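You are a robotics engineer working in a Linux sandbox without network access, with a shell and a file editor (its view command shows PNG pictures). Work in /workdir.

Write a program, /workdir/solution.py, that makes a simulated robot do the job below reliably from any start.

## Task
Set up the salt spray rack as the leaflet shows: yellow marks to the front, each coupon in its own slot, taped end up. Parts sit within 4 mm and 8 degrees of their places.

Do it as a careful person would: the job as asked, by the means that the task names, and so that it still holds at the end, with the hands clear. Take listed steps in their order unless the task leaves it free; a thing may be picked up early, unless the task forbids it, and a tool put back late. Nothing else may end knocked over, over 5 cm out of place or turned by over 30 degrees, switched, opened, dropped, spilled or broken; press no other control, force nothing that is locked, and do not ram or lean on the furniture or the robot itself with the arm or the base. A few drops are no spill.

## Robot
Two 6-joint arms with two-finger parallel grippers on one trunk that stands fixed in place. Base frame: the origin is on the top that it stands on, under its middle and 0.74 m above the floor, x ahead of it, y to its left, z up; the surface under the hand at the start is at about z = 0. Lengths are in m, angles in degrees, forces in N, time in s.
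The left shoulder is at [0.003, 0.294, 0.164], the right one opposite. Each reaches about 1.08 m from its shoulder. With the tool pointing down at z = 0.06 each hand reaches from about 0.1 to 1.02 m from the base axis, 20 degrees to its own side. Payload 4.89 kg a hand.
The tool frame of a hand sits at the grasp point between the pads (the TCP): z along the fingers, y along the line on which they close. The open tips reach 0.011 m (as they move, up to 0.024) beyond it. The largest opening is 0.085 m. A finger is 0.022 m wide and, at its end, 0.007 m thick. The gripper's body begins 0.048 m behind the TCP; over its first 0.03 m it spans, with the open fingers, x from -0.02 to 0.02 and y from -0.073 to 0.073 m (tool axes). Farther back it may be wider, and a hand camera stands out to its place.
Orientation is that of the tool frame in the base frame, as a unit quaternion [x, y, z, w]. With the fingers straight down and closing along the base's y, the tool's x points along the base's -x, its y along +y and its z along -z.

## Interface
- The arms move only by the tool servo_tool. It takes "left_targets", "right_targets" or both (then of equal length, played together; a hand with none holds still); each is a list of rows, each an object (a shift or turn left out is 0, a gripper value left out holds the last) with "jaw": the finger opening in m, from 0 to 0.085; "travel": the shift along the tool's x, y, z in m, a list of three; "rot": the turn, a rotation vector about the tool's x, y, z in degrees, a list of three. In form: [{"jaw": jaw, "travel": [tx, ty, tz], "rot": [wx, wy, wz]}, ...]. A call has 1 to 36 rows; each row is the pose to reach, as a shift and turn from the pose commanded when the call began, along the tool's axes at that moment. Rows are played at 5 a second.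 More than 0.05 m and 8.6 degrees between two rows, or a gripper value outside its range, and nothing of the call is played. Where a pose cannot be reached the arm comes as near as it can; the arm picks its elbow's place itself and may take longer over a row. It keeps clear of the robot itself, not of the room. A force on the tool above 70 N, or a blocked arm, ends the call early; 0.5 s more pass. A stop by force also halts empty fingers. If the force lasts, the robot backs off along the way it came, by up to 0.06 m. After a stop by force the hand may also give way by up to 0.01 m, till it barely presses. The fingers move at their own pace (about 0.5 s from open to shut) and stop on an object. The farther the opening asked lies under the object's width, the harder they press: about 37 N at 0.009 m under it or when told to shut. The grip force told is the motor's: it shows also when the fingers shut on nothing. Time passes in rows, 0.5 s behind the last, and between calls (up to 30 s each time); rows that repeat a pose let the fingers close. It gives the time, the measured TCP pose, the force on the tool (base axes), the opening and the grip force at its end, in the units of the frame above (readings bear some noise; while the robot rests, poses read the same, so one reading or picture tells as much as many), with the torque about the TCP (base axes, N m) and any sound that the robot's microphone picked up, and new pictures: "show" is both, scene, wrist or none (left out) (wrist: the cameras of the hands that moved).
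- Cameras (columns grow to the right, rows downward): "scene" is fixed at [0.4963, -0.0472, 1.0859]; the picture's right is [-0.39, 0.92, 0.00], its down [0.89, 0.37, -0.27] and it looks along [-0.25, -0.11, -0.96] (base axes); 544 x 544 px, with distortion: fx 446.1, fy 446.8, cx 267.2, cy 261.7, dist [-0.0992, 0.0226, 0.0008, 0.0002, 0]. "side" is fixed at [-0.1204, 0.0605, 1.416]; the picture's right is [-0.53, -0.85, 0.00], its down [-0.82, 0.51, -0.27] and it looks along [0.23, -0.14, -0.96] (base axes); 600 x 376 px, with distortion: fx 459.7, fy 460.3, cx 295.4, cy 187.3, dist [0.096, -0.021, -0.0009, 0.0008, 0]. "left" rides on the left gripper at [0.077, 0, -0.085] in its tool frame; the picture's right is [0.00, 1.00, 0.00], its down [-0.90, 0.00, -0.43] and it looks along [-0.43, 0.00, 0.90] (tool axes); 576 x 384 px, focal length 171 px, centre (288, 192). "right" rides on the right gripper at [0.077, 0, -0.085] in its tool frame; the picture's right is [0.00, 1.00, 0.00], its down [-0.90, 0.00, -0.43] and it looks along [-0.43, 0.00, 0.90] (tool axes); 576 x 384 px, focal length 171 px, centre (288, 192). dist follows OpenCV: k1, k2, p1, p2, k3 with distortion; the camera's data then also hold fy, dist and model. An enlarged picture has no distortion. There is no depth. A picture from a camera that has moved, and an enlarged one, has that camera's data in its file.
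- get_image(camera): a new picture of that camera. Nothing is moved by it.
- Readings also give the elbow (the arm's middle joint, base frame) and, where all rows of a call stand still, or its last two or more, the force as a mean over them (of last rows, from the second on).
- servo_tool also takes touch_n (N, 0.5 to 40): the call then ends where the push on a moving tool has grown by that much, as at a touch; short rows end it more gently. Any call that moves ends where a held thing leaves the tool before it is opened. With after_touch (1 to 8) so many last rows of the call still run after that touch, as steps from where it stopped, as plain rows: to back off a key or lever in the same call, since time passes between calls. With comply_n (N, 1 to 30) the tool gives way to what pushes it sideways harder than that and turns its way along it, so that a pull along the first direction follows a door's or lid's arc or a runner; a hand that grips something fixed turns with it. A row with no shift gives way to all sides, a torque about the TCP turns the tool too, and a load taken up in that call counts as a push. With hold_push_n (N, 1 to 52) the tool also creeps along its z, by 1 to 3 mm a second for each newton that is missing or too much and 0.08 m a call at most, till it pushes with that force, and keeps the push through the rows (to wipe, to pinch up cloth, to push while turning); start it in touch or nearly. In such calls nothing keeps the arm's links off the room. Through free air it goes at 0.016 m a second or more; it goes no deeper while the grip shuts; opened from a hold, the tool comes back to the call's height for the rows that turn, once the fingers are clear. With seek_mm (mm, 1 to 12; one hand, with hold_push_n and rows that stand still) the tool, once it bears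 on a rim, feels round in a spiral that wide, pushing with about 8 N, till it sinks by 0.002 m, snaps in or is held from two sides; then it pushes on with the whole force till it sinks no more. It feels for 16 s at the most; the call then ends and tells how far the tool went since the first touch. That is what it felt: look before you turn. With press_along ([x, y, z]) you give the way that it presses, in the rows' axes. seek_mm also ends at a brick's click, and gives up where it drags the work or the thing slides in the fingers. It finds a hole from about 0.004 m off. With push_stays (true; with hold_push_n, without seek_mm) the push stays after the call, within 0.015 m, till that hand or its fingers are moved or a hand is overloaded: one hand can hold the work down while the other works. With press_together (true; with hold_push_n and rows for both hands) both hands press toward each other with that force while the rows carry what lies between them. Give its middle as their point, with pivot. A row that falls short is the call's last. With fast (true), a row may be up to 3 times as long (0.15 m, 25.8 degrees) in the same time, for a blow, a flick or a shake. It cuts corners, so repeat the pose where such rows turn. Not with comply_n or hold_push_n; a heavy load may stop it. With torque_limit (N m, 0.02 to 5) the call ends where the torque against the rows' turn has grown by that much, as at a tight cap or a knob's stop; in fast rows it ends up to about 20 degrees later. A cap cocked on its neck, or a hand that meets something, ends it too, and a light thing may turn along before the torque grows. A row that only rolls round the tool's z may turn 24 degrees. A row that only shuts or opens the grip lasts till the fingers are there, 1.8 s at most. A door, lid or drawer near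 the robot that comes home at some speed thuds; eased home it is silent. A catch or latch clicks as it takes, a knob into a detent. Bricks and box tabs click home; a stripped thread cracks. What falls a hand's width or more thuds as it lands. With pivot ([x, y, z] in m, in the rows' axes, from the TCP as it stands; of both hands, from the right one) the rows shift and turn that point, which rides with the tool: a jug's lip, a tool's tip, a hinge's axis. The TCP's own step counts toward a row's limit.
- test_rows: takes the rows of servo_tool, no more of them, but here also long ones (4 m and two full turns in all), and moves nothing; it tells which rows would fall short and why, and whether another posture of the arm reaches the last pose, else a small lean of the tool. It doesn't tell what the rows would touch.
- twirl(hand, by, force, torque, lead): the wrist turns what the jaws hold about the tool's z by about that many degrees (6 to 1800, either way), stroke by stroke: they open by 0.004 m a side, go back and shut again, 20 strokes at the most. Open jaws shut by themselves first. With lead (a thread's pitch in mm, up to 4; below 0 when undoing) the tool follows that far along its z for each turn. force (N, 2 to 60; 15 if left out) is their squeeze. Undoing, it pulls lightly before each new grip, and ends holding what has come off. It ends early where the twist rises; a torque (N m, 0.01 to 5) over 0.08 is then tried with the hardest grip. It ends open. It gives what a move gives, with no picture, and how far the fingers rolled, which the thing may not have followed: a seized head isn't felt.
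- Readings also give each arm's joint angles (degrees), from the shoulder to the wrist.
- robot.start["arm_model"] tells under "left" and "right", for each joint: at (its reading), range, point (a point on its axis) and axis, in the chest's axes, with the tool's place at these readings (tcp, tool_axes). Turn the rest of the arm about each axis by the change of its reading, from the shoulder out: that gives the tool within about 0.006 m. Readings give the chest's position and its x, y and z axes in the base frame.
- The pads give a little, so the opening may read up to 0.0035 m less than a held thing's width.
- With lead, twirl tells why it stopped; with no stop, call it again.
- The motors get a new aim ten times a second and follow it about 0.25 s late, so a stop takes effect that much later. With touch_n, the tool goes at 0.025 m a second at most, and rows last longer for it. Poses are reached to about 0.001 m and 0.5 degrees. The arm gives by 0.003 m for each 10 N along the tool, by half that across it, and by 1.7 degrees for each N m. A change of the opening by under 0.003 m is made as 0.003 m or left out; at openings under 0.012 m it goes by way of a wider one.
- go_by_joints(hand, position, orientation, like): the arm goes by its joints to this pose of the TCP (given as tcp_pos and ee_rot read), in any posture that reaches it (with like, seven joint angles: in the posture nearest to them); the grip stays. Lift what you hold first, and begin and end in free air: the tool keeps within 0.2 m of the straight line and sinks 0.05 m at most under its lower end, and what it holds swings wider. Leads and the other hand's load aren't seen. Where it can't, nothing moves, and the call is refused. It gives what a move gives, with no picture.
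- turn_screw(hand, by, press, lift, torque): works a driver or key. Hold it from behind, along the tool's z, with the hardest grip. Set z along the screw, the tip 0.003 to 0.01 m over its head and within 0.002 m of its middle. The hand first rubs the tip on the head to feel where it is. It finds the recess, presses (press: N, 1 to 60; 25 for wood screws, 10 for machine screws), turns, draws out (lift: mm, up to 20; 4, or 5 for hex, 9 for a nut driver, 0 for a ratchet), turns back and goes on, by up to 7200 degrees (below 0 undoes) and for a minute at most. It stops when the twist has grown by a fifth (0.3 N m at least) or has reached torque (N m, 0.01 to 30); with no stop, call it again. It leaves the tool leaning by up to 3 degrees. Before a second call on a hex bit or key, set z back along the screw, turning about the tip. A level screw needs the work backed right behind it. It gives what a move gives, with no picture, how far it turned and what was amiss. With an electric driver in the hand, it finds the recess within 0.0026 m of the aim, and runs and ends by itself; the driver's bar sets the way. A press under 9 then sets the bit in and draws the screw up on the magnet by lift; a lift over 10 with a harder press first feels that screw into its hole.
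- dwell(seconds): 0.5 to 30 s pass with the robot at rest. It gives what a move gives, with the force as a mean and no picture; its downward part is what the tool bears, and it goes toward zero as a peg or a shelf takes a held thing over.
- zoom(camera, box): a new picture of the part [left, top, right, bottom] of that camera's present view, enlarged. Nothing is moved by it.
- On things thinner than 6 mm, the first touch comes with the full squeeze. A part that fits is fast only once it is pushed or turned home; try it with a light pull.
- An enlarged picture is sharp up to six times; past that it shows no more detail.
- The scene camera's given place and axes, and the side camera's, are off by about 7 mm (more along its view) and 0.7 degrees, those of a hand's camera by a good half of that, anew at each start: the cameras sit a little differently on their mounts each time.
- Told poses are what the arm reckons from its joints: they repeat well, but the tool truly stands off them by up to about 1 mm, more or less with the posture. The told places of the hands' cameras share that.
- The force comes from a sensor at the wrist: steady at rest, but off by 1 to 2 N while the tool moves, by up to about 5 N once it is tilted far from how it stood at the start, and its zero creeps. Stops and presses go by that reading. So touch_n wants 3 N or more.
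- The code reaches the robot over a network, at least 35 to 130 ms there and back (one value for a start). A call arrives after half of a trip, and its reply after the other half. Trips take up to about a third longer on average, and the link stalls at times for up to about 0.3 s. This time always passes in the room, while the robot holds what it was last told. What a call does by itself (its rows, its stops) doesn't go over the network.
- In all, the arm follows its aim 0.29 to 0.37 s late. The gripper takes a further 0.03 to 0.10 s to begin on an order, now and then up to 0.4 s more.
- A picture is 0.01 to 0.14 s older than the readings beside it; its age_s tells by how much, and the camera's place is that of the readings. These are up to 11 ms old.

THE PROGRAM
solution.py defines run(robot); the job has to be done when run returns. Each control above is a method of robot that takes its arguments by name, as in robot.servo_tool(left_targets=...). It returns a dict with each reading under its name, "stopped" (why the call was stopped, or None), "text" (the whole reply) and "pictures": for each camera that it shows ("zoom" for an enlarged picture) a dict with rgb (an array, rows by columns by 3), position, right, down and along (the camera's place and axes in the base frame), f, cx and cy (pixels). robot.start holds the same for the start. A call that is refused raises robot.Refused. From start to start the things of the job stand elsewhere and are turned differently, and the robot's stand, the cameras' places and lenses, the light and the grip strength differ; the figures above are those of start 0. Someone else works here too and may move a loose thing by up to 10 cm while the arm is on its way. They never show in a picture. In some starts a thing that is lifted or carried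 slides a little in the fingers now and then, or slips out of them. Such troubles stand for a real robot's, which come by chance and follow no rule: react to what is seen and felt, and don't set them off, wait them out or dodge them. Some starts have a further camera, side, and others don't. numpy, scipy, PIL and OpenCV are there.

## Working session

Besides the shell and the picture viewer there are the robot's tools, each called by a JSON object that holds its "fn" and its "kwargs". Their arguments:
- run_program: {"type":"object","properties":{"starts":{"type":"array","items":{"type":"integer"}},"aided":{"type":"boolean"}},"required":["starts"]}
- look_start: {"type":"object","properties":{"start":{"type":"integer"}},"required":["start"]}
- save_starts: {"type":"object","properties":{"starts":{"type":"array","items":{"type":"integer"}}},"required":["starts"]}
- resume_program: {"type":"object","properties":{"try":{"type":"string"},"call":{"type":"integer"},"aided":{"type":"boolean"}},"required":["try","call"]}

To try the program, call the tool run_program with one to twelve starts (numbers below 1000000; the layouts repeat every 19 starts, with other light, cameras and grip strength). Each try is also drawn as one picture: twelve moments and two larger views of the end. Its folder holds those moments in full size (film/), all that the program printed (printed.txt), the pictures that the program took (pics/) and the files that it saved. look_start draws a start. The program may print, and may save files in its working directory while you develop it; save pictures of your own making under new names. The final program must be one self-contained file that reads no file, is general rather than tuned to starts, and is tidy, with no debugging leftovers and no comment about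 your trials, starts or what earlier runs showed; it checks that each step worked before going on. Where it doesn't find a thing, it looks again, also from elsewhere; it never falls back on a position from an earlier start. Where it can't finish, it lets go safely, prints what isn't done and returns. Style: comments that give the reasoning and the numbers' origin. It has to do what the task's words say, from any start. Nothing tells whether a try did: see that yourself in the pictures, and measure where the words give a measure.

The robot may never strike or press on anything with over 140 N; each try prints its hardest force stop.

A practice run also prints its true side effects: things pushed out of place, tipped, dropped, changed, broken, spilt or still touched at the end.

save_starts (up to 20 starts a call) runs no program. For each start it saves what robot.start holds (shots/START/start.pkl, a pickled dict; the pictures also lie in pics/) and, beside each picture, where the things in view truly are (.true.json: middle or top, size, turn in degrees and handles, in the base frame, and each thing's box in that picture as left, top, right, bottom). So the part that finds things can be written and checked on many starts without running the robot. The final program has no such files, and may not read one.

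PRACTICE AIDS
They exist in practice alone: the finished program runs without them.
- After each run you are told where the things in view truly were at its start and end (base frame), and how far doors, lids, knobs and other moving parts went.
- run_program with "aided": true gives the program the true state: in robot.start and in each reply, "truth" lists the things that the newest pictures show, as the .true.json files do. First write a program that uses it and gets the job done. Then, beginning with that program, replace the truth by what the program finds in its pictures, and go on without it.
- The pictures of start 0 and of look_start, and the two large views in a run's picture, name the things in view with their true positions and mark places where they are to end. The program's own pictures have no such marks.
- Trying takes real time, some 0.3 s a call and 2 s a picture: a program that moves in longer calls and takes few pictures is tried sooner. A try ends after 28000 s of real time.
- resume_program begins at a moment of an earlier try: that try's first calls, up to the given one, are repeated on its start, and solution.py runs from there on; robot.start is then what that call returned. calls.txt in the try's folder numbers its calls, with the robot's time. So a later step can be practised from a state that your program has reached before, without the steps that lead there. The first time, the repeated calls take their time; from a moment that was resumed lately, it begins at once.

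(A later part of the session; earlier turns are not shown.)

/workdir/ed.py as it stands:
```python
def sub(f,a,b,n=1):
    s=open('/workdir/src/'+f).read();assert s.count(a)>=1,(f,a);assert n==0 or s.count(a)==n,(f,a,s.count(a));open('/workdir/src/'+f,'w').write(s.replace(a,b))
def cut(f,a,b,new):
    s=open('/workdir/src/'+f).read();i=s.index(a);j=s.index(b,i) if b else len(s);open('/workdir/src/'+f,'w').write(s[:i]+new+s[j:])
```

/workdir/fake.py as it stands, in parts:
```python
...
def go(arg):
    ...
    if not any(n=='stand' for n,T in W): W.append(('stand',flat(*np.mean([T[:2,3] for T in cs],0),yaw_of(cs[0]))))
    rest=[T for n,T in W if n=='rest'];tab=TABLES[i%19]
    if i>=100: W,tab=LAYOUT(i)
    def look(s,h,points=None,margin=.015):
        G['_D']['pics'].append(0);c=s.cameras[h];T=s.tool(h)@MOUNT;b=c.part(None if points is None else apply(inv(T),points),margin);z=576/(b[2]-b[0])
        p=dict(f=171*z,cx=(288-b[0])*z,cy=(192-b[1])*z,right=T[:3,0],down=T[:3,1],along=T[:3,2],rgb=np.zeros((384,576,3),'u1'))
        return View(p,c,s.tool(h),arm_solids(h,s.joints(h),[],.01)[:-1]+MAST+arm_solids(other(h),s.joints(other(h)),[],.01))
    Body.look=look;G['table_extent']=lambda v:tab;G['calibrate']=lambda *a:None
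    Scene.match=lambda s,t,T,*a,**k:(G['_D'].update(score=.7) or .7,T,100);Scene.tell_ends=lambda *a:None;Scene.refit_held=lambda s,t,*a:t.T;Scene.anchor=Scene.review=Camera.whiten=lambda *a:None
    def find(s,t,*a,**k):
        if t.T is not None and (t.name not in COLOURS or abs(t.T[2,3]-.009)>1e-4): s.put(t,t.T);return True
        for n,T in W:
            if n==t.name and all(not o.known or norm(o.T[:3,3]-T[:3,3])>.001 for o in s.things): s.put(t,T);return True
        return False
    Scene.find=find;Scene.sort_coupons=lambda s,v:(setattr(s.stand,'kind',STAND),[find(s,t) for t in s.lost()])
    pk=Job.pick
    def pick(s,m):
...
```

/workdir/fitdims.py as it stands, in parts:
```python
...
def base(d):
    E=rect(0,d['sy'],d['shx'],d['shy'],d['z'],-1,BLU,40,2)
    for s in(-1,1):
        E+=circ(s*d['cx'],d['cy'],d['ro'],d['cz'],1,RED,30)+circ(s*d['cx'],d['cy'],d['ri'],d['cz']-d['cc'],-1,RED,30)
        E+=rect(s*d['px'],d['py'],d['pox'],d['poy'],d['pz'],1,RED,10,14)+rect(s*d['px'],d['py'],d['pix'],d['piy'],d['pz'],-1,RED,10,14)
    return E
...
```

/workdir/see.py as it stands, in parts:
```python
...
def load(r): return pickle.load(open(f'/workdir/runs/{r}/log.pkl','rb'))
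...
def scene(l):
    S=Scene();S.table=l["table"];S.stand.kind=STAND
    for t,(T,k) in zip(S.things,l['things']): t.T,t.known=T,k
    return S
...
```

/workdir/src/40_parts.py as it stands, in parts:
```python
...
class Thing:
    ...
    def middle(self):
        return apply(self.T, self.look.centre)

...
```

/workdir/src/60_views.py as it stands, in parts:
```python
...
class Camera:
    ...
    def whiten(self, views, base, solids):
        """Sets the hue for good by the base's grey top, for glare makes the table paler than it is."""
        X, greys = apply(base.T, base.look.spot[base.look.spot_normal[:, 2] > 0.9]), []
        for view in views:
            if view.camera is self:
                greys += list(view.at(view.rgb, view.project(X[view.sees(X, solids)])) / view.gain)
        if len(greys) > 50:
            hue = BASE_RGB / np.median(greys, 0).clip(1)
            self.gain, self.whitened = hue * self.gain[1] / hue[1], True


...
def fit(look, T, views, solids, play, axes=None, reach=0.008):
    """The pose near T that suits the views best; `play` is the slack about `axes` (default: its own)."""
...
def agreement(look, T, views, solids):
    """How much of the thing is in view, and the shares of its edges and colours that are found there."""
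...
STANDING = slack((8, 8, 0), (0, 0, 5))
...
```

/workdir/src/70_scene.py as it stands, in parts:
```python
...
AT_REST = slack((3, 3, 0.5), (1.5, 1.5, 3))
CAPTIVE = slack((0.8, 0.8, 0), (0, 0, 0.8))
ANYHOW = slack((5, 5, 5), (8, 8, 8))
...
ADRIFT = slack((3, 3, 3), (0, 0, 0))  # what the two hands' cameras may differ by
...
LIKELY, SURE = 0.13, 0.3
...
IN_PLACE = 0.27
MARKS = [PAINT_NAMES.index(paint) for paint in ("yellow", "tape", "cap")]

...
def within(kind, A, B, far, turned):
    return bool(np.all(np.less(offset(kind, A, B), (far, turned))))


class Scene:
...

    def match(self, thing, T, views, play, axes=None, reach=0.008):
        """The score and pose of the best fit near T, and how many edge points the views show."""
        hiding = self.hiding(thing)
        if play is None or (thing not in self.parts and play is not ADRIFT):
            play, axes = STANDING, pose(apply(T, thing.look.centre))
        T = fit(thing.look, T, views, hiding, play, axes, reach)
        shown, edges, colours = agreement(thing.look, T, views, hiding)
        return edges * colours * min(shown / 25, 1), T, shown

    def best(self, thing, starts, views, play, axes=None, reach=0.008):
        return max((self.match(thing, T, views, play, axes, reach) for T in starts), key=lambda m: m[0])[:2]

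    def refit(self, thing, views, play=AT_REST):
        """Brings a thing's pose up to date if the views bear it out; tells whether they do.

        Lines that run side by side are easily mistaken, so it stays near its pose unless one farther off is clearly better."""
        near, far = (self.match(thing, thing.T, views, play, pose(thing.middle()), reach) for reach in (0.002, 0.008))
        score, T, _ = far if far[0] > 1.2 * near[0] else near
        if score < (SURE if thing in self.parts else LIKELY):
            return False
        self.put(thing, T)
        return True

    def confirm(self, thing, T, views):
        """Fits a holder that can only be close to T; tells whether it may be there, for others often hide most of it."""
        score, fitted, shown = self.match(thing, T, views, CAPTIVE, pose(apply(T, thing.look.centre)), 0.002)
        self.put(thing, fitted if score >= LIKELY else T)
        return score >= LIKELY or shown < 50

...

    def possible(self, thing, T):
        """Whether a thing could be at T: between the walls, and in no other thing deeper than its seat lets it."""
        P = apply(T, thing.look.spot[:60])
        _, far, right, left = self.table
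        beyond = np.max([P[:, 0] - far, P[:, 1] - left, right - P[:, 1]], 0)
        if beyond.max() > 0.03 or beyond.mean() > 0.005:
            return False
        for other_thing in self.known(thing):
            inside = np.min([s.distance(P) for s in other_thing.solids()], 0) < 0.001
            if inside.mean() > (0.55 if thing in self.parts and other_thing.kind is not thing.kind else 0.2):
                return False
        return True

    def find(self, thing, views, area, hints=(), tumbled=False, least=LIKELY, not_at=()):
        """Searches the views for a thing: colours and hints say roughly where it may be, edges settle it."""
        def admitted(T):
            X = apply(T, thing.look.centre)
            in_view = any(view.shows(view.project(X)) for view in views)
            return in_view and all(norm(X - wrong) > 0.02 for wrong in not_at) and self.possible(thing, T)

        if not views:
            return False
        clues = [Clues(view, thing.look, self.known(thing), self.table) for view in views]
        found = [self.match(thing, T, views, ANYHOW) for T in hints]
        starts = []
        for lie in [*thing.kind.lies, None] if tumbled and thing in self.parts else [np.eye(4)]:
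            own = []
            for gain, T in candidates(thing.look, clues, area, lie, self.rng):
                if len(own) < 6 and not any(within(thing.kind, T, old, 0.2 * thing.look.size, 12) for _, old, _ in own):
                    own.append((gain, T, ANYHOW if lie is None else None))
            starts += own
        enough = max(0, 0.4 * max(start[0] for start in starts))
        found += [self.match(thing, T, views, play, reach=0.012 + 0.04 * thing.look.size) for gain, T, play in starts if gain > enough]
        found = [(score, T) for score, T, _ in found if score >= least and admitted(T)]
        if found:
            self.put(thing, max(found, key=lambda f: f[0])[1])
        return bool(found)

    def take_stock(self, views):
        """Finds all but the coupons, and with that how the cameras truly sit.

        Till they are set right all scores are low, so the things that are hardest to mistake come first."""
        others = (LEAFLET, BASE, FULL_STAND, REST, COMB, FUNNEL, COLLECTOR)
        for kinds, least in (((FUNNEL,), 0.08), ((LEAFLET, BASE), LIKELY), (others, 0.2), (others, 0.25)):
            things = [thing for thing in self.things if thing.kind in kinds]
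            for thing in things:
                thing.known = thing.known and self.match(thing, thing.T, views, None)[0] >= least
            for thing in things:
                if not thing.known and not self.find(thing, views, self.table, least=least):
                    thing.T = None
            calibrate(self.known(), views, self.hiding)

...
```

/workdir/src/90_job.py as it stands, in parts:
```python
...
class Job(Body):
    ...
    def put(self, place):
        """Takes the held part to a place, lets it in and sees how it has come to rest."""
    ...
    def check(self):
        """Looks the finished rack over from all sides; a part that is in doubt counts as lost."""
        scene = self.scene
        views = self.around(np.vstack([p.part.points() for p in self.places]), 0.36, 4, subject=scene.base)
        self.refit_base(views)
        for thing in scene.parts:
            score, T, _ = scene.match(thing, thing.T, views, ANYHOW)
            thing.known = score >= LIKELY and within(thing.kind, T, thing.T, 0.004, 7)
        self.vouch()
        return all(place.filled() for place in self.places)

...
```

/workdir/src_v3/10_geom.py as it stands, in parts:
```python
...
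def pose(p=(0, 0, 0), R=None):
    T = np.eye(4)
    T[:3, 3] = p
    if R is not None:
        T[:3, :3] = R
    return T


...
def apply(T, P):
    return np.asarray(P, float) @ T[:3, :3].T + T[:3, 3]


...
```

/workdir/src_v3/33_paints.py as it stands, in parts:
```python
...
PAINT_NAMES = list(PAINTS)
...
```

View /workdir/v/a.png

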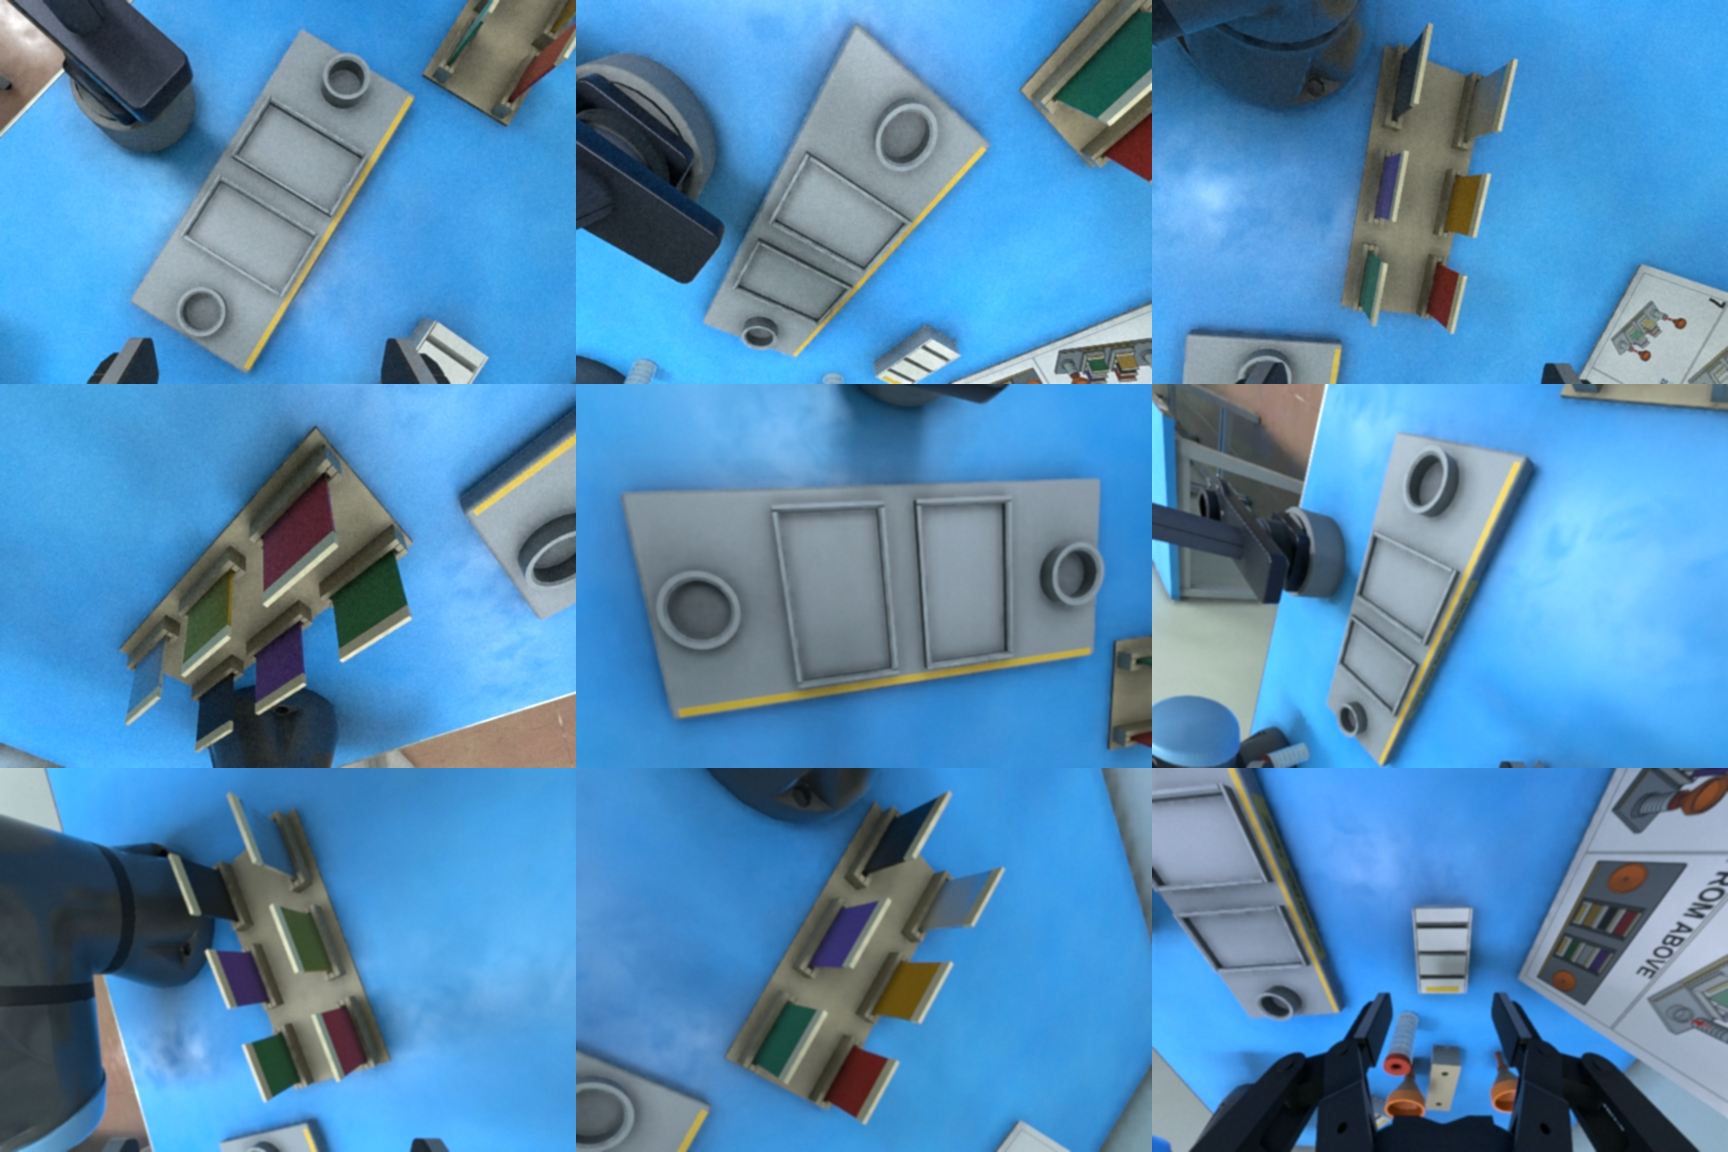

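```bash
cd /workdir && export OMP_NUM_THREADS=1 && python3 - <<'E'
from ed import *
sub('60_views.py','''        X, greys = apply(base.T, base.look.spot[base.look.spot_normal[:, 2] > 0.9]), []
''','''        top = (base.look.spot_normal[:, 2] > 0.9) & (base.look.spot_paint == PAINT_NAMES.index("grey"))
        X, greys = apply(base.T, base.look.spot[top]), []
''')
cut('70_scene.py','''    def match(''','''    def confirm(''','''    def match(self, thing, T, views, play, axes=None, reach=0.008):
        """The best fit near T, with its score, its share of edges alone and how many edge points the views show."""
        hiding = self.hiding(thing)
        if play is None or (thing not in self.parts and play is not ADRIFT):
            play, axes = STANDING, pose(apply(T, thing.look.centre))
        T = fit(thing.look, T, views, hiding, play, axes, reach)
        shown, edges, colours = agreement(thing.look, T, views, hiding)
        share = edges * min(shown / 25, 1)
        return Match(share * colours, T, share, shown)

    def best(self, thing, starts, views, play, axes=None, reach=0.008):
        return max((self.match(thing, T, views, play, axes, reach) for T in starts), key=lambda m: m.score)[:2]

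    def refit(self, thing, views, play=AT_REST):
        """Brings a thing's pose up to date if the views bear it out; tells whether they do.

        Lines that run side by side are easily mistaken, so it stays near its pose unless one farther off is clearly better.
        If it was at rest and its edges are still there, its colours matter little: they change with what it mirrors."""
        near, far = (self.match(thing, thing.T, views, play, pose(thing.middle()), reach) for reach in (0.002, 0.008))
        best = far if far.score > 1.2 * near.score else near
        settled = thing not in self.parts or (play is AT_REST and near.edges > IN_PLACE + 0.08)
        if best.score < (LIKELY if settled else SURE):
            return False
        self.put(thing, best.T)
        return True

''')
sub('70_scene.py','''        score, fitted, shown = self.match(thing, T, views, CAPTIVE, pose(apply(T, thing.look.centre)), 0.002)
        self.put(thing, fitted if score >= LIKELY else T)
        return score >= LIKELY or shown < 50''','''        match = self.match(thing, T, views, CAPTIVE, pose(apply(T, thing.look.centre)), 0.002)
        self.put(thing, match.T if match.score >= LIKELY else T)
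        return match.score >= LIKELY or match.shown < 50''')
cut('70_scene.py','''            hiding = self.hiding(thing)
            near = fit(''','''    def possible''','''            near = self.match(thing, thing.T, views, AT_REST, pose(thing.middle()), 0.002)
            if near.shown >= 50 and near.edges < IN_PLACE:
                far = self.match(thing, thing.T, views, AT_REST, pose(thing.middle()))
                thing.known = far.score >= SURE and within(thing.kind, far.T, thing.T, 0.008, 10)

''')
sub('70_scene.py','''        found = [(score, T) for score, T, _ in found if score >= least and admitted(T)]
        if found:
            self.put(thing, max(found, key=lambda f: f[0])[1])''','''        found = [match for match in found if match.score >= least and admitted(match.T)]
        if found:
            self.put(thing, max(found, key=lambda match: match.score).T)''')
sub('70_scene.py','''self.match(thing, thing.T, views, None)[0] >= least''','''self.match(thing, thing.T, views, None).score >= least''')
sub('70_scene.py','''MARKS = [''','''Match = namedtuple("Match", "score T edges shown")
MARKS = [''')
sub('90_job.py','''            score, T, _ = scene.match(thing, thing.T, views, ANYHOW)
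            thing.known = score >= LIKELY and within(thing.kind, T, thing.T, 0.004, 7)''','''            match = scene.match(thing, thing.T, views, ANYHOW)
            thing.known = match.score >= LIKELY and within(thing.kind, match.T, thing.T, 0.004, 7)''')
s=open('fake.py').read().replace("lambda s,t,T,*a,**k:(G['_D'].update(score=.7) or .7,T,100)","lambda s,t,T,*a,**k:Match(G['_D'].update(score=.7) or .7,T,.7,100)");open('fake.py','w').write(s)
E
grep -n "\.match(" src/*.py | cut -c1-140; awk '{print $1, $2, $3, $4, $5, $6}' runs/019_start19/log.txt | uniq -c | head -70 | cut -c1-80 | awk '{k=$2" "$3" "$4" "$5; if(k!=p){print}; p=k}'; python3 - <<'E'
from see import *
L=load('019_start19')
for i,l in enumerate(L[:30]): print(i,l['hand'],l['call'],l['T'][:3,3].round(2),l['q']['left'].round(),l['q']['right'].round())
E
```

```text
src/70_scene.py:74:        return max((self.match(thing, T, views, play, axes, reach) for T in starts), key=lambda m: m.score)[:2]
src/70_scene.py:81:        near, far = (self.match(thing, thing.T, views, play, pose(thing.middle()), reach) for reach in (0.002, 0.008))
src/70_scene.py:91:        match = self.match(thing, T, views, CAPTIVE, pose(apply(T, thing.look.centre)), 0.002)
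src/70_scene.py:141:            near = self.match(thing, thing.T, views, AT_REST, pose(thing.middle()), 0.002)
src/70_scene.py:143:                far = self.match(thing, thing.T, views, AT_REST, pose(thing.middle()))
src/70_scene.py:169:        found = [self.match(thing, T, views, ANYHOW) for T in hints]
src/70_scene.py:178:        found += [self.match(thing, T, views, play, reach=0.012 + 0.04 * thing.look.size) for gain, T, play in starts if
src/70_scene.py:192:                thing.known = thing.known and self.match(thing, thing.T, views, None).score >= least
src/90_job.py:357:            match = scene.match(thing, thing.T, views, ANYHOW)
      1 0.0 survey    
      1 48.4 find -> funnel True 0.35
      1 48.4 find -> leaflet True 0.53
      1 48.4 find -> base True 0.40
      1 48.4 find -> stand True 0.58
      1 48.4 find -> rest True 0.45
      1 48.4 find -> comb True 0.58
      1 48.4 find -> collector True 0.52
      1 48.4 find -> funnel False 0.59
      2 106.6 drive -> NO ROUTE right
      2 138.7 drive -> NO ROUTE left
      2 152.2 drive -> NO ROUTE right
      1 162.3 drive -> NO ROUTE right
      2 166.6 drive -> NO ROUTE right
      1 176.6 drive -> NO ROUTE right
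      2 187.0 drive -> NO ROUTE right
      1 196.4 drive -> NO ROUTE right
      1 196.4 find -> funnel True 0.54
      2 196.4 drive -> NO ROUTE left
      2 222.4 drive -> NO ROUTE right
      1 232.8 drive -> NO ROUTE right
      2 237.1 drive -> NO ROUTE right
      1 247.1 drive -> NO ROUTE right
0 left 3 [0.56 0.08 0.4 ] [22. 14. 67. 80. 90. 22.] [-21. -13.  93.  81.  90. -21.]
1 right 4 [ 0.48 -0.44  0.4 ] [22. 14. 67. 80. 90. 22.] [-21. -13.  93.  81.  90. -21.]
2 left 6 [0.4  0.08 0.39] [22.  6. 75. 61. 77. 20.] [-21. -13.  93.  81.  90. -21.]
3 left 8 [0.39 0.2  0.35] [ 22.  -1.  88.  64. 102. 147.] [-21. -13.  93.  81.  90. -21.]
4 left 11 [ 0.5  -0.03  0.44] [ 22.  13.  66.  80.  60. -76.] [-21. -13.  93.  81.  90. -21.]
5 right 13 [ 0.36 -0.5   0.33] [ 22.  13.  66.  80.  60. -76.] [-22. -24. 114.  87. 115. -76.]
6 right 16 [ 0.52 -0.39  0.37] [ 22.  13.  66.  80.  60. -76.] [-21.   9.  75.  53.  76. 164.]
7 right 19 [ 0.37 -0.27  0.4 ] [ 22.  13.  66.  80.  60. -76.] [-21. -16.  97.  47.  61.  -6.]
8 right 21 [ 0.26 -0.42  0.4 ] [ 22.  13.  66.  80.  60. -76.] [-22. -20.  97.  42. 103. -42.]
9 left 23 [0.46 0.21 0.37] [  22.   -7.   97.   92.  112. -110.] [-22. -20.  97.  42. 103. -42.]
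10 left 26 [0.22 0.11 0.32] [ 22.  -9. 103.  55.  67.  13.] [-22. -20.  97.  42. 103. -42.]
11 right 29 [ 0.46 -0.61  0.41] [ 15. -20.  95.  75.  90.  13.] [ -36.   -0.   80.   69.  103. -136.]
12 right 32 [0.06 0.03 0.34] [ -0. -20.  95.  75.  90.  13.] [  63.    6.   84.   58.   72. -141.]
13 right 39 [-0.13  0.11  0.38] [-1. 15. 41. 56. 90. 13.] [101.  29.  46.  47. 101.  82.]
14 left 41 [0.56 0.19 0.41] [  17.   18.   58.   62.  104. -106.] [101.  29.  46.  47. 101.  82.]
15 left 46 [ 0.53 -0.39  0.33] [ 54.  47.  42. 127. 100. -89.] [101.  29.  46.  47. 101.  82.]
16 right 54 [-0.24  0.39  0.39] [ 15.  15.  40.  55.  90. -89.] [ 98.  41.  36.  99.  79. -13.]
17 right 81 [-0.1   0.12  0.36] [ 15.  15.  40.  55.  90. -90.] [101.  26.  55.  54. 108. -67.]
18 left 123 [ 0.47 -0.18  0.26] [  38.   46.   37.   58.   68. -103.] [101.  26.  55.  54. 108. -67.]
19 left 131 [ 0.23 -0.15  0.47] [ 69.  17.  54.  71. 110.  40.] [ 75. -40.  90.  50.  90. -67.]
20 left 133 [0.16 0.01 0.44] [59.  1. 72. 55. 92. 24.] [ 75. -40.  90.  50.  90. -67.]
21 left 135 [0.35 0.02 0.33] [ 49.   7.  84.  79. 110. -40.] [ 75. -40.  90.  50.  90. -67.]
22 left 137 [0.09 0.12 0.15] [ 74.  -4. 123.  91. 109.  42.] [ 75. -40.  90.  50.  90. -67.]
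23 left 143 [0.17 0.18 0.15] [ 22. -17. 132.  83.  78. -55.] [ 75. -40.  90.  50.  90. -67.]
24 right 150 [0.13 0.2  0.18] [ 30.  15.  40.  55.  90. -55.] [  59.   23.   91.  100.   58. -115.]
25 right 160 [0.17 0.15 0.28] [-15. -20.  70.  50.  90. -55.] [  62.   14.   84.   90.   81. -130.]
26 right 167 [0.1  0.14 0.28] [ -0. -20.  95.  75.  90. -55.] [ 77.   6.  95. 107. 100.  64.]
27 right 172 [0.15 0.06 0.26] [ 15. -20.  95.  75.  90. -55.] [ 54. -13. 122. 126.  72. -45.]
28 right 175 [0.13 0.22 0.16] [ 45.  -0.  50.  50.  90. -55.] [ 71.  16. 117. 167.  88.  -4.]
29 right 177 [0.19 0.28 0.16] [ 45.  -0.  50.  50.  90. -55.] [  61.   43.   58.   74.   66. -140.]
```

```bash
cd /workdir && ls && wc -l src/*.py && cat mk.sh && ./mk.sh devtail.py && python3 -c "import ast;ast.parse(open('solution.py').read())" && cat src/75_body.py
```

```text
E12r.pkl
aid1.py
an.sh
chk.py
chk2.py
chk3.py
chk4.py
col1.py
dbg1.py
dbg2.py
dev.py
devtail.py
e1.py
e1fit.pkl
e2.py
e3.py
e4.py
e4b.py
e5.py
ed.py
exp_common.py
f2.py
f3.py
f4.py
fake.py
feas.py
fitdims.py
gd.py
hb.pkl
hb.py
hb2.py
hb3.py
hb4.py
lf.py
lg.sh
looks_tmp.py
mk.sh
mont.py
nr.py
nr2.py
paints.pkl
pf.py
pf2.py
pics
rb.pkl
rb.py
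rb2.py
rb3.py
runs
see.py
see2.py
shots
solution.py
src
src_old
src_v2
src_v3
start0
sv.py
t1.py
t10.py
t11.py
t12.py
t13.py
t14.py
t15.py
t16.py
t2.py
t3.py
t4.py
t5.py
t6.py
t7.py
t8.py
t9.pkl
t9.py
tab.py
tables.pkl
tb.py
v
vd.py
wb.py
why.py
why2.py
    87 src/10_geom.py
    73 src/20_kin.py
   141 src/30_solids.py
    46 src/33_paints.py
    83 src/35_looks.py
   160 src/40_parts.py
    80 src/50_arms.py
   162 src/55_plan.py
   250 src/60_views.py
   103 src/65_search.py
   211 src/70_scene.py
   216 src/75_body.py
   138 src/80_planner.py
   402 src/90_job.py
  2152 total
#!/bin/bash
# mk.sh [extra files]: builds solution.py
cd /workdir && cat src/*.py "$@" > solution.py && python3 -c "import ast;ast.parse(open('solution.py').read())" && wc -l solution.py
2274 solution.py


# ------------------------------------------------------------------ getting about and looking
# An empty hand travels 20 mm above whatever stands loose (79 mm at most), so that it does
# not matter if something has been moved there. Until the leaflet is found it stays above that.
OVER_LOOSE, OVER_LEAFLET = 0.1, 0.29
# A load is carried low and slowly (m a row), so that it does not get far if it slips out.
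TRAVEL_STEP, CARRY_STEP = 0.045, 0.022
BEFORE_MAST = 106  # the first joint turns up to here before the mast is in the arm's way
# Postures with the hand high up, in which an arm can wait; at HOME it is over its own side.
PARKS = np.array([(q1, q2, q3, q2 + q3, 90, 0) for q1 in range(-120, BEFORE_MAST, 15)
                  for q2, q3 in ((0, 50), (-20, 70), (-40, 90), (-20, 95), (15, 40))], float)
HOME = np.array([0.0, -20, 70, 50, 90, 0])


class Grip:
    """What a hand holds. T is the tool's pose in the thing's frame, as in a Grasp; `plain` is whether it was well seen."""

    def __init__(self, hand, thing, width, T):
        self.hand, self.thing, self.width, self.T, self.plain = hand, thing, width, T, True


def patch(X, reach):
    """Points on a square of the table about X, at the height of things that lie on it."""
    return np.array([(X[0] + a, X[1] + b, 0.03) for a in (-reach, 0, reach) for b in (-reach, 0, reach)])


class Body(Arms):
    """The robot in its scene: it looks at things and finds its way round them."""

    def __init__(self, robot):
        super().__init__(robot)
        self.scene, self.grip = Scene(), None
        self.cameras = {hand: Camera(robot.start["pictures"][hand]) for hand in HANDS}
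        self.busy = HANDS[0]  # the hand that travelled last
        self.may_swing = False  # not before it has been seen what stands near the shoulders

    def call(self, name, **arguments):
        reply = super().call(name, **arguments)
        if self.grip:
            self.grip.thing.T = self.tool(self.grip.hand) @ inv(self.grip.T)
            if "left the tool" in (reply.get("stopped") or ""):
                name = self.grip.thing.name
                self.lose()
                raise Trouble(f"the {name} has slipped out")
        return reply

    def lose(self):
        """Opens the hand and takes its part to be somewhere on the table below."""
        grip, self.grip = self.grip, None
        grip.thing.T = shift(z=-apply(grip.thing.T, grip.thing.look.corners)[:, 2].min()) @ grip.thing.T
        self.set_jaw(grip.hand, grip.width + PLAY)

    def holds(self, hand):
        return self.grip is not None and self.grip.hand == hand

    def arm(self, hand, skin=0.0):
        return arm_solids(hand, self.joints(hand), hand_spheres(self.jaw(hand)), skin)

    def floor(self, hand):
        return 0 if self.holds(hand) else OVER_LOOSE if self.scene.leaflet.known else OVER_LEAFLET

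    def space(self, hand, alone=False):
        """The room that an arm has now; `alone` leaves the other arm out."""
        thing = load = None
        if self.holds(hand):
            thing = self.grip.thing
            load = np.column_stack([apply(inv(self.grip.T), thing.kind.spheres[:, :3]), thing.kind.spheres[:, 3]])
        solids, q = self.scene.obstacles(thing), self.joints(hand)
        return Space(hand, self.jaw(hand), solids, self.scene.table,
                     swing(hand, q, solids) if self.may_swing else (q[0] - 0.5, q[0] + 0.5),
                     None if alone else self.joints(other(hand)), load)

    def swings(self, move=None):
        """How far each arm can swing now, or once a move has been made."""
        postures, solids = {hand: self.joints(hand) for hand in HANDS}, self.scene.obstacles(move and move.thing)
        if move:
            postures[move.hand] = solve_arm(move.hand, move.put)[0]
            solids += [s.moved(move.place.rest()) for s in move.thing.kind.solids]
        return {hand: swing(hand, postures[hand], solids) for hand in HANDS}

    def drive(self, hand, q, detours=True):
        """Moves an arm into a posture; tells whether there was a way. It halts at each corner, not to cut it."""
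        legs = self.space(hand).route(self.joints(hand), q, self.floor(hand), detours)
        step = CARRY_STEP if self.holds(hand) else TRAVEL_STEP
        try:
            for leg in legs or []:
                self.follow(hand, skeleton(hand, stretch(leg, 0.004))[0], step, rest=2 * (leg is legs[-1]))
        except Short:
            return False
        return bool(legs)

    def parks(self, hand, poses):
        """Postures, best first, in which the other arm is high up and lets this one into the poses."""
        idle, now = other(hand), self.joints(other(hand))
        goals = solve_arm(hand, poses)
        goals = goals[~np.isnan(goals[:, 0])]
        Q = np.vstack([goals, stretch([self.joints(hand), *goals], 0.08)])

        def room(q):
            return Space(hand, self.jaw(hand), [], self.scene.table, neighbour=q).gaps(Q)[:, 2]

        wanted = np.minimum(room(None), 0.03) - 0.005
        if np.all(room(now) >= wanted) and self.tool(idle)[2, 3] > 0.33:
            return [now]
        space = self.space(idle, alone=True)
        parks = np.unique(space.swung(PARKS + [0, 0, 0, 0, 0, now[5]]), axis=0)
        parks = [(room(q), q) for q in parks[space.roomy(parks, OVER_LEAFLET)]]
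        parks.sort(key=lambda park: (max(np.max(wanted - park[0]), 0), norm((park[1] - now) * SWEEP)))
        return [q for rooms, q in parks if rooms[0] > min(wanted[0], -0.004)][:6]

    def park(self, hand, postures):
        return any(np.array_equal(q, self.joints(hand)) or self.drive(hand, q, detours)
                   for detours, count in ((False, 6), (True, 2)) for q in postures[:count])

    def travel(self, hand, T, then=()):
        """Takes a hand to the pose T, with room for the poses that come `then`; tells whether it got there."""
        q = solve_arm(hand, T)[0]
        if np.isnan(q).any():
            return False
        if self.holds(other(hand)):  # that arm is to stay as it is
            return self.drive(hand, q)
        self.busy = hand
        for turn_home in ((), (hand, other(hand), hand)):  # if the arms bar each other, both draw back first
            for arm in turn_home:
                self.drive(arm, self.space(arm).swung(HOME + [0, 0, 0, 0, 0, self.joints(arm)[5]]))
            parks = self.parks(hand, [T, *then])
            if not parks:
                break
            if self.park(other(hand), parks) and self.drive(hand, q):
                return True
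        return False

    def look(self, hand, points=None, margin=0.015):
        """A view through the hand's camera, enlarged to the points if any are given."""
        camera, tool = self.cameras[hand], self.tool(hand)
        part = camera.part(None if points is None else apply(inv(tool @ MOUNT), points), margin)
        picture = self.call("zoom", camera=hand, box=part)["pictures"]["zoom"]
        if tool[2, 3] > OVER_LEAFLET:
            camera.balance(picture)
        robot = (arm_solids(hand, self.joints(hand), [], 0.01)[:-1] + MAST
                 + self.arm(other(hand), 0.008)
                 + [Solid(tool @ shift(*s[:3]), (0, 0, 0), s[3], True) for s in hand_spheres(self.jaw(hand))[:-3]])
        return View(picture, camera, tool, robot)

    def around(self, points, distance, count, hands=HANDS, slopes=(45, 58, 72), subject=None, margin=0.015):
        """Up to `count` views of the points from `distance` away, from sides that are open and differ.

        The sides are drawn anew each time, so that a second look shows something new."""
        rng, X = self.scene.rng, (points.min(0) + points.max(0)) / 2
        a, e = (np.radians(v).ravel() for v in np.meshgrid(np.arange(0, 360, 30) + rng.uniform(0, 30), slopes))
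        sights = np.column_stack([np.cos(a) * np.cos(e), np.sin(a) * np.cos(e), -np.sin(e)])
        laden = self.arm(self.grip.hand) if self.grip else []
        near = [s for s in self.scene.hiding(subject) + FIXED + laden if s.distance(X) < distance]
        hidden = np.array([np.any([s.blocks(X - distance * d, points) for s in near] + [[False] * len(points)], 0).mean()
                           for d in sights])
        if subject and subject.kind in COUPONS:
            hidden += 0.6 * (1 - np.abs(sights @ subject.T[:3, 1])) ** 2
        # The points are put 15 degrees above the picture's middle, clear of the fingers.
        tools = np.array([frame(X - distance * d, d, np.cross(d, UP)) @ turn("z", roll) @ turn("x", -15) @ inv(MOUNT)
                          for d in sights for roll in (0, 90, 180, 270)])
        sights, cost = np.repeat(sights, 4, 0), np.repeat(5 * hidden, 4) + 1 + tools[:, 2, 2]
        Q, costs = {hand: solve_arm(hand, tools) for hand in hands}, {}
        for hand in hands:
            space = self.space(hand, alone=True)
            space.solids += grown(laden, GUARD_OTHER + 0.025)  # that arm has still to move a little
            costs[hand] = np.where(space.roomy(Q[hand], self.floor(hand)) & (Q[hand][:, 0] < BEFORE_MAST), cost, np.inf)
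        views = []
        for _ in range(count + 2):
            total = {h: costs[h] + np.nan_to_num(norm((Q[h] - self.joints(h)) * SWEEP)) + (h != self.busy) for h in hands}
            hand = min(hands, key=lambda h: total[h].min())
            i = total[hand].argmin()
            if len(views) == count or np.isinf(total[hand][i]):
                break
            if self.jaw(hand) < 0.05:
                self.set_jaw(hand, 0.06)
            if self.travel(hand, tools[i]):
                views.append(self.look(hand, points, margin))
            costs[hand][i] = np.inf
            for h in hands:
                costs[h] += 3 * np.exp(-(angle(sights, sights[i]) / (0.7 * (90 - np.mean(slopes)) + 12)) ** 2)
        return views

    def sweep(self, times=2, views=()):
        """Adds views from high up until each spot of the table has been seen so many times, or cannot be."""
        near, far, right, left = self.scene.table
        X = np.stack(np.meshgrid(np.arange(near + 0.02, far, 0.05), np.arange(right + 0.02, left, 0.05), 0.03), -1).reshape(-1, 3)
        views, things, offers = list(views), self.scene.leaflet.solids() if self.scene.leaflet.known else [], []

        def worth(eye, seen):  # beyond half a metre things get too small
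            return seen * np.minimum(0.5 / norm(X - eye), 1) ** 2

        for hand in HANDS:
            space = self.space(hand, alone=True)
            Q = space.draw(self.scene.rng, 1500)
            Q = Q[(np.abs(skeleton(hand, Q)[0][:, 2, 3] - 0.37) < 0.12) & (Q[:, 0] < BEFORE_MAST)]
            fixed = things + MAST + arm_solids(other(hand), self.joints(other(hand)), [], 0.01)[:3]
            for q in Q[space.roomy(Q, self.floor(hand))][:120]:
                tool = skeleton(hand, q)[0][0]
                eye, (x, y, z) = (tool @ MOUNT)[:3, 3], apply(inv(tool @ MOUNT), X).T
                seen = (np.abs(x) < z) & (y > -z) & (y < 0.15 * z)  # the part of the picture above the fingers
                for s in fixed + arm_solids(hand, q, [], 0.01)[:5]:
                    seen[seen] = ~s.blocks(eye, X[seen])
                offers.append((hand, q, tool, eye, worth(eye, seen)))
        need = times - sum(worth(view.T[:3, 3], view.sees(X, things)) for view in views) + np.zeros(len(X))
        for _ in range(16):
            gains = [np.minimum(need.clip(0), offer[4]).sum() for offer in offers]
            if max(gains, default=0) < 6:
                break
            hand, _, tool, eye, shown = offers.pop(np.argmax([gain / (2 + norm((q - self.joints(h)) * SWEEP) + (h != self.busy))
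                                                              for gain, (h, q, *_) in zip(gains, offers)]))
            if self.travel(hand, tool):
                views.append(self.look(hand, X[shown > 0], 0.03))
                need -= worth(eye, views[-1].sees(X, things))
                offers = [offer for offer in offers if norm(offer[3] - eye) > 0.06]
        return views
```

```bash
cd /workdir && cat src/55_plan.py
```

```text
# ------------------------------------------------------------------ room to move
# Gaps that the robot's own guard keeps, over and above the model of its body:
# to the same arm, to the other arm and to the mast.
GUARD_SELF, GUARD_OTHER, GUARD_MAST = 0.025, 0.033, 0.008
# The room wanted on the way: of hand and of arm to things, and of both beyond the guard.
MARGINS = (0.02, 0.012, 0.012)
# How far the farthest part of the arm moves for a degree of each joint, in m.
SWEEP = np.radians([0.8, 0.8, 0.6, 0.3, 0.27, 0.12])


def stretch(postures, step=0.012):
    """Closely spaced postures on the straight joint moves through those given."""
    legs = [np.linspace(a, b, int(norm((b - a) * SWEEP) / step) + 2)[1:] for a, b in zip(postures, postures[1:])]
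    return np.vstack([postures[0], *legs])


def swing(hand, q, solids):
    """The range in which the first joint can turn from the posture q.

    The shoulder goes round 77 mm over the table: just over a collector that stands there, but not over coupons."""
    Q = q + np.arange(-340, 341)[:, None] * np.eye(6)[0]
    L, r = link_spheres(skeleton(hand, Q)[1])
    room = clearance(solids, L[:, SHOULDER], (r + BULGE)[SHOULDER])
    barred = np.flatnonzero(room < min(room[340] - 1e-5, 0.0005))
    return Q[barred[barred < 340].max(initial=0), 0] + 1, Q[barred[barred > 340].min(initial=680), 0] - 1


class Space:
    """Where one arm may be, with a given jaw opening and load.

    Walls stand on the `table`'s far and side edges; `load` are spheres in the tool frame;
    `neighbour` is the posture of the other arm, or None if that is still to be chosen."""

    def __init__(self, hand, jaw, solids, table, swing=(-180, 180), neighbour=None, load=None):
        self.hand, self.solids, self.table, self.swing, self.load = hand, solids, table, swing, load
        self.spheres = hand_spheres(jaw)
        idle = other(hand)
        arm = []
        if neighbour is not None:
            T = skeleton(idle, neighbour)[0][0]
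            arm = [*arm_solids(idle, neighbour, []), box(-0.02, 0.02, -0.08, 0.08, -0.1, 0.024).moved(T),
                   box(-0.06, 0.105, -0.035, 0.035, -0.15, -0.074).moved(T)]
        self.body = grown(arm + FEET[idle], GUARD_OTHER) + grown(MAST, GUARD_MAST)
        self.foot = grown(FEET[hand], GUARD_OTHER)

    def swung(self, Q):
        """The postures, with the first joint turned no farther than it can be."""
        Q = np.array(Q, float)
        Q[..., 0] = np.clip(Q[..., 0], self.swing[0] + 0.5, self.swing[1] - 0.5)
        return Q

    def draw(self, rng, count):
        """Random postures in which the tool points roughly down."""
        Q = rng.uniform([-130, -50, 30, -40, 55, -165], [140, 60, 150, 40, 125, 165], (count, 6))
        Q[:, 3] += Q[:, 1] + Q[:, 2]
        return self.swung(Q)

    def to_things(self, P, r):
        _, far, right, left = self.table
        booth = np.min([P[..., 2], far - P[..., 0], left - P[..., 1], P[..., 1] - right], 0) - r
        return np.minimum(clearance(self.solids, P, r), booth.min(1))

    def gaps(self, Q):
        """For each posture the three kinds of room in MARGINS, and the height of forearm and hand."""
        T, links = skeleton(self.hand, Q)
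        H, hand_r = carried(T, self.spheres)
        L, link_r = link_spheres(links)
        wrist = LINK_OF >= 5
        body = np.min([clearance(self.body + self.foot, H, hand_r), clearance(self.body, L, link_r),
                       to_links(links, (0, 1, 2, 4), H, hand_r) - GUARD_SELF,
                       to_links(links, (0, 1, 2), L[:, wrist], link_r[wrist]) - GUARD_SELF], 0)
        # A wrist that came over the first joint's axis would make the arm whip round.
        ahead = np.cross(links[:, 1, 1] - links[:, 1, 0], links[:, 6, 1] - links[:, 1, 0])[:, 2] / 0.155
        body = np.minimum(body, -MIRROR[self.hand][1] * ahead - 0.07)
        height = np.minimum((H[..., 2] - hand_r).min(1), (L[..., 2] - link_r)[:, LINK_OF >= 4].min(1))
        # The model is the rougher the farther from the pads: 2 mm more for the hand, 6 for the arm.
        hand = self.to_things(H, hand_r + 0.002 * (np.arange(len(hand_r)) >= PADS))
        if self.load is not None:
            C, load_r = carried(T, self.load)
            hand = np.minimum(hand, self.to_things(C, load_r))
            body = np.min([body, clearance(self.body, C, load_r) + GUARD_MAST,
                           to_links(links, (0, 1, 2, 4), C, load_r) - 0.01], 0)
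        arm = self.to_things(L[:, ~SHOULDER], (link_r + np.maximum(BULGE, 0.006))[~SHOULDER])
        q1 = np.atleast_2d(Q)[:, 0]
        return np.stack([hand, np.where((q1 < self.swing[0]) | (q1 > self.swing[1]), -FAR, arm), body, height], 1)

    def roomy(self, Q, floor):
        """Which of the postures (NaN for none) have the full margins and lie above `floor`."""
        ok = ~np.isnan(Q[:, 0])
        if ok.any():
            ok[ok] = np.all(self.gaps(Q[ok]) >= (*MARGINS, floor), 1)
        return ok

    def room(self, paths):
        """The least room to things and beyond the guard, along each of some short paths of tool poses."""
        paths = np.asarray(paths)
        Q = solve_arm(self.hand, paths).reshape(len(paths), -1, 6)
        with np.errstate(invalid="ignore"):
            ok = np.all(np.abs(np.diff(Q, axis=1, prepend=Q[:, :1])) < 60, (1, 2))
        least = np.full((len(paths), 2), -1.0)
        if ok.any():
            hand, arm, body, _ = self.gaps(Q[ok].reshape(-1, 6)).reshape(ok.sum(), -1, 4).min(1).T
            least[ok] = np.column_stack([np.minimum(hand, arm), body])
        return least

    def free(self, Q, ends, floor, slope=0.25):
        """Whether the postures have their margins, or less only near one of the `ends` that has less itself."""
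        away = norm((Q[:, None] - ends) * SWEEP)[..., None]
        wanted = np.minimum((self.gaps(ends) - 0.002 + slope * away).min(1), (*MARGINS, floor))
        return np.all(self.gaps(Q) >= wanted)

    def rise(self, q, floor):
        """Postures in which the hand stands ever higher over where it is, as far as it can rise."""
        postures, T = [q], skeleton(self.hand, q)[0][0]
        for higher in solve_arm(self.hand, [shift(z=z) @ T for z in (0.02, 0.04, 0.07, 0.11, 0.16, 0.22, 0.3)]):
            if not np.all(np.abs(higher - postures[-1]) < 60):
                break
            if not self.free(stretch([postures[-1], higher]), postures[-1][None], floor, 0):
                break
            postures.append(higher)
        return postures

    def route(self, start, goal, floor, detours):
        """Legs (lists of postures) from start to goal: up as little as will do, across, down. Or None."""
        if self.gaps(goal)[0, :3].min() < -0.005:
            return None
        up, down = self.rise(start, floor), self.rise(goal, floor)
        for i, j in sorted(np.ndindex(len(up), len(down)), key=lambda ij: sum(ij) + max(ij)):
            across = np.array([up[i], down[j]])
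            if self.free(stretch(across), across, floor):
                return [leg for leg in (up[:i + 1], across, down[j::-1]) if len(leg) > 1]
        up, down = up[:5], down[:5]
        across = detours and self.search(np.array([up[-1], down[-1]]), floor)
        return across and [leg for leg in (up, *zip(across, across[1:]), down[::-1]) if len(leg) > 1]

    def search(self, ends, floor):
        """Grows a tree of free moves from each end until the two meet (RRT-Connect)."""
        rng = np.random.default_rng(0)
        trees = [[[q]] for q in ends]

        def nearest(tree, q):
            return tree[np.argmin(norm((np.array([branch[-1] for branch in tree]) - q) * SWEEP))]

        def free(a, b):
            return self.free(stretch([a, b], 0.02), ends, floor, 0.1)

        for i, q in enumerate(self.draw(rng, 600)):
            grown, met = trees[i % 2], trees[1 - i % 2]
            branch = nearest(grown, q)
            q = branch[-1] + (q - branch[-1]) * min(1, rng.uniform(0.05, 0.4) / norm((q - branch[-1]) * SWEEP))
            if free(branch[-1], q):
                grown.append(branch + [q])
                if free(q, nearest(met, q)[-1]):
                    path = (grown[-1] + nearest(met, q)[::-1])[::-1 if i % 2 else 1]
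                    short = [0]
                    while short[-1] < len(path) - 1:
                        k = short[-1]
                        short.append(next(j for j in range(len(path) - 1, k, -1) if j == k + 1 or free(path[k], path[j])))
                    return [path[k] for k in short]
        return None
```

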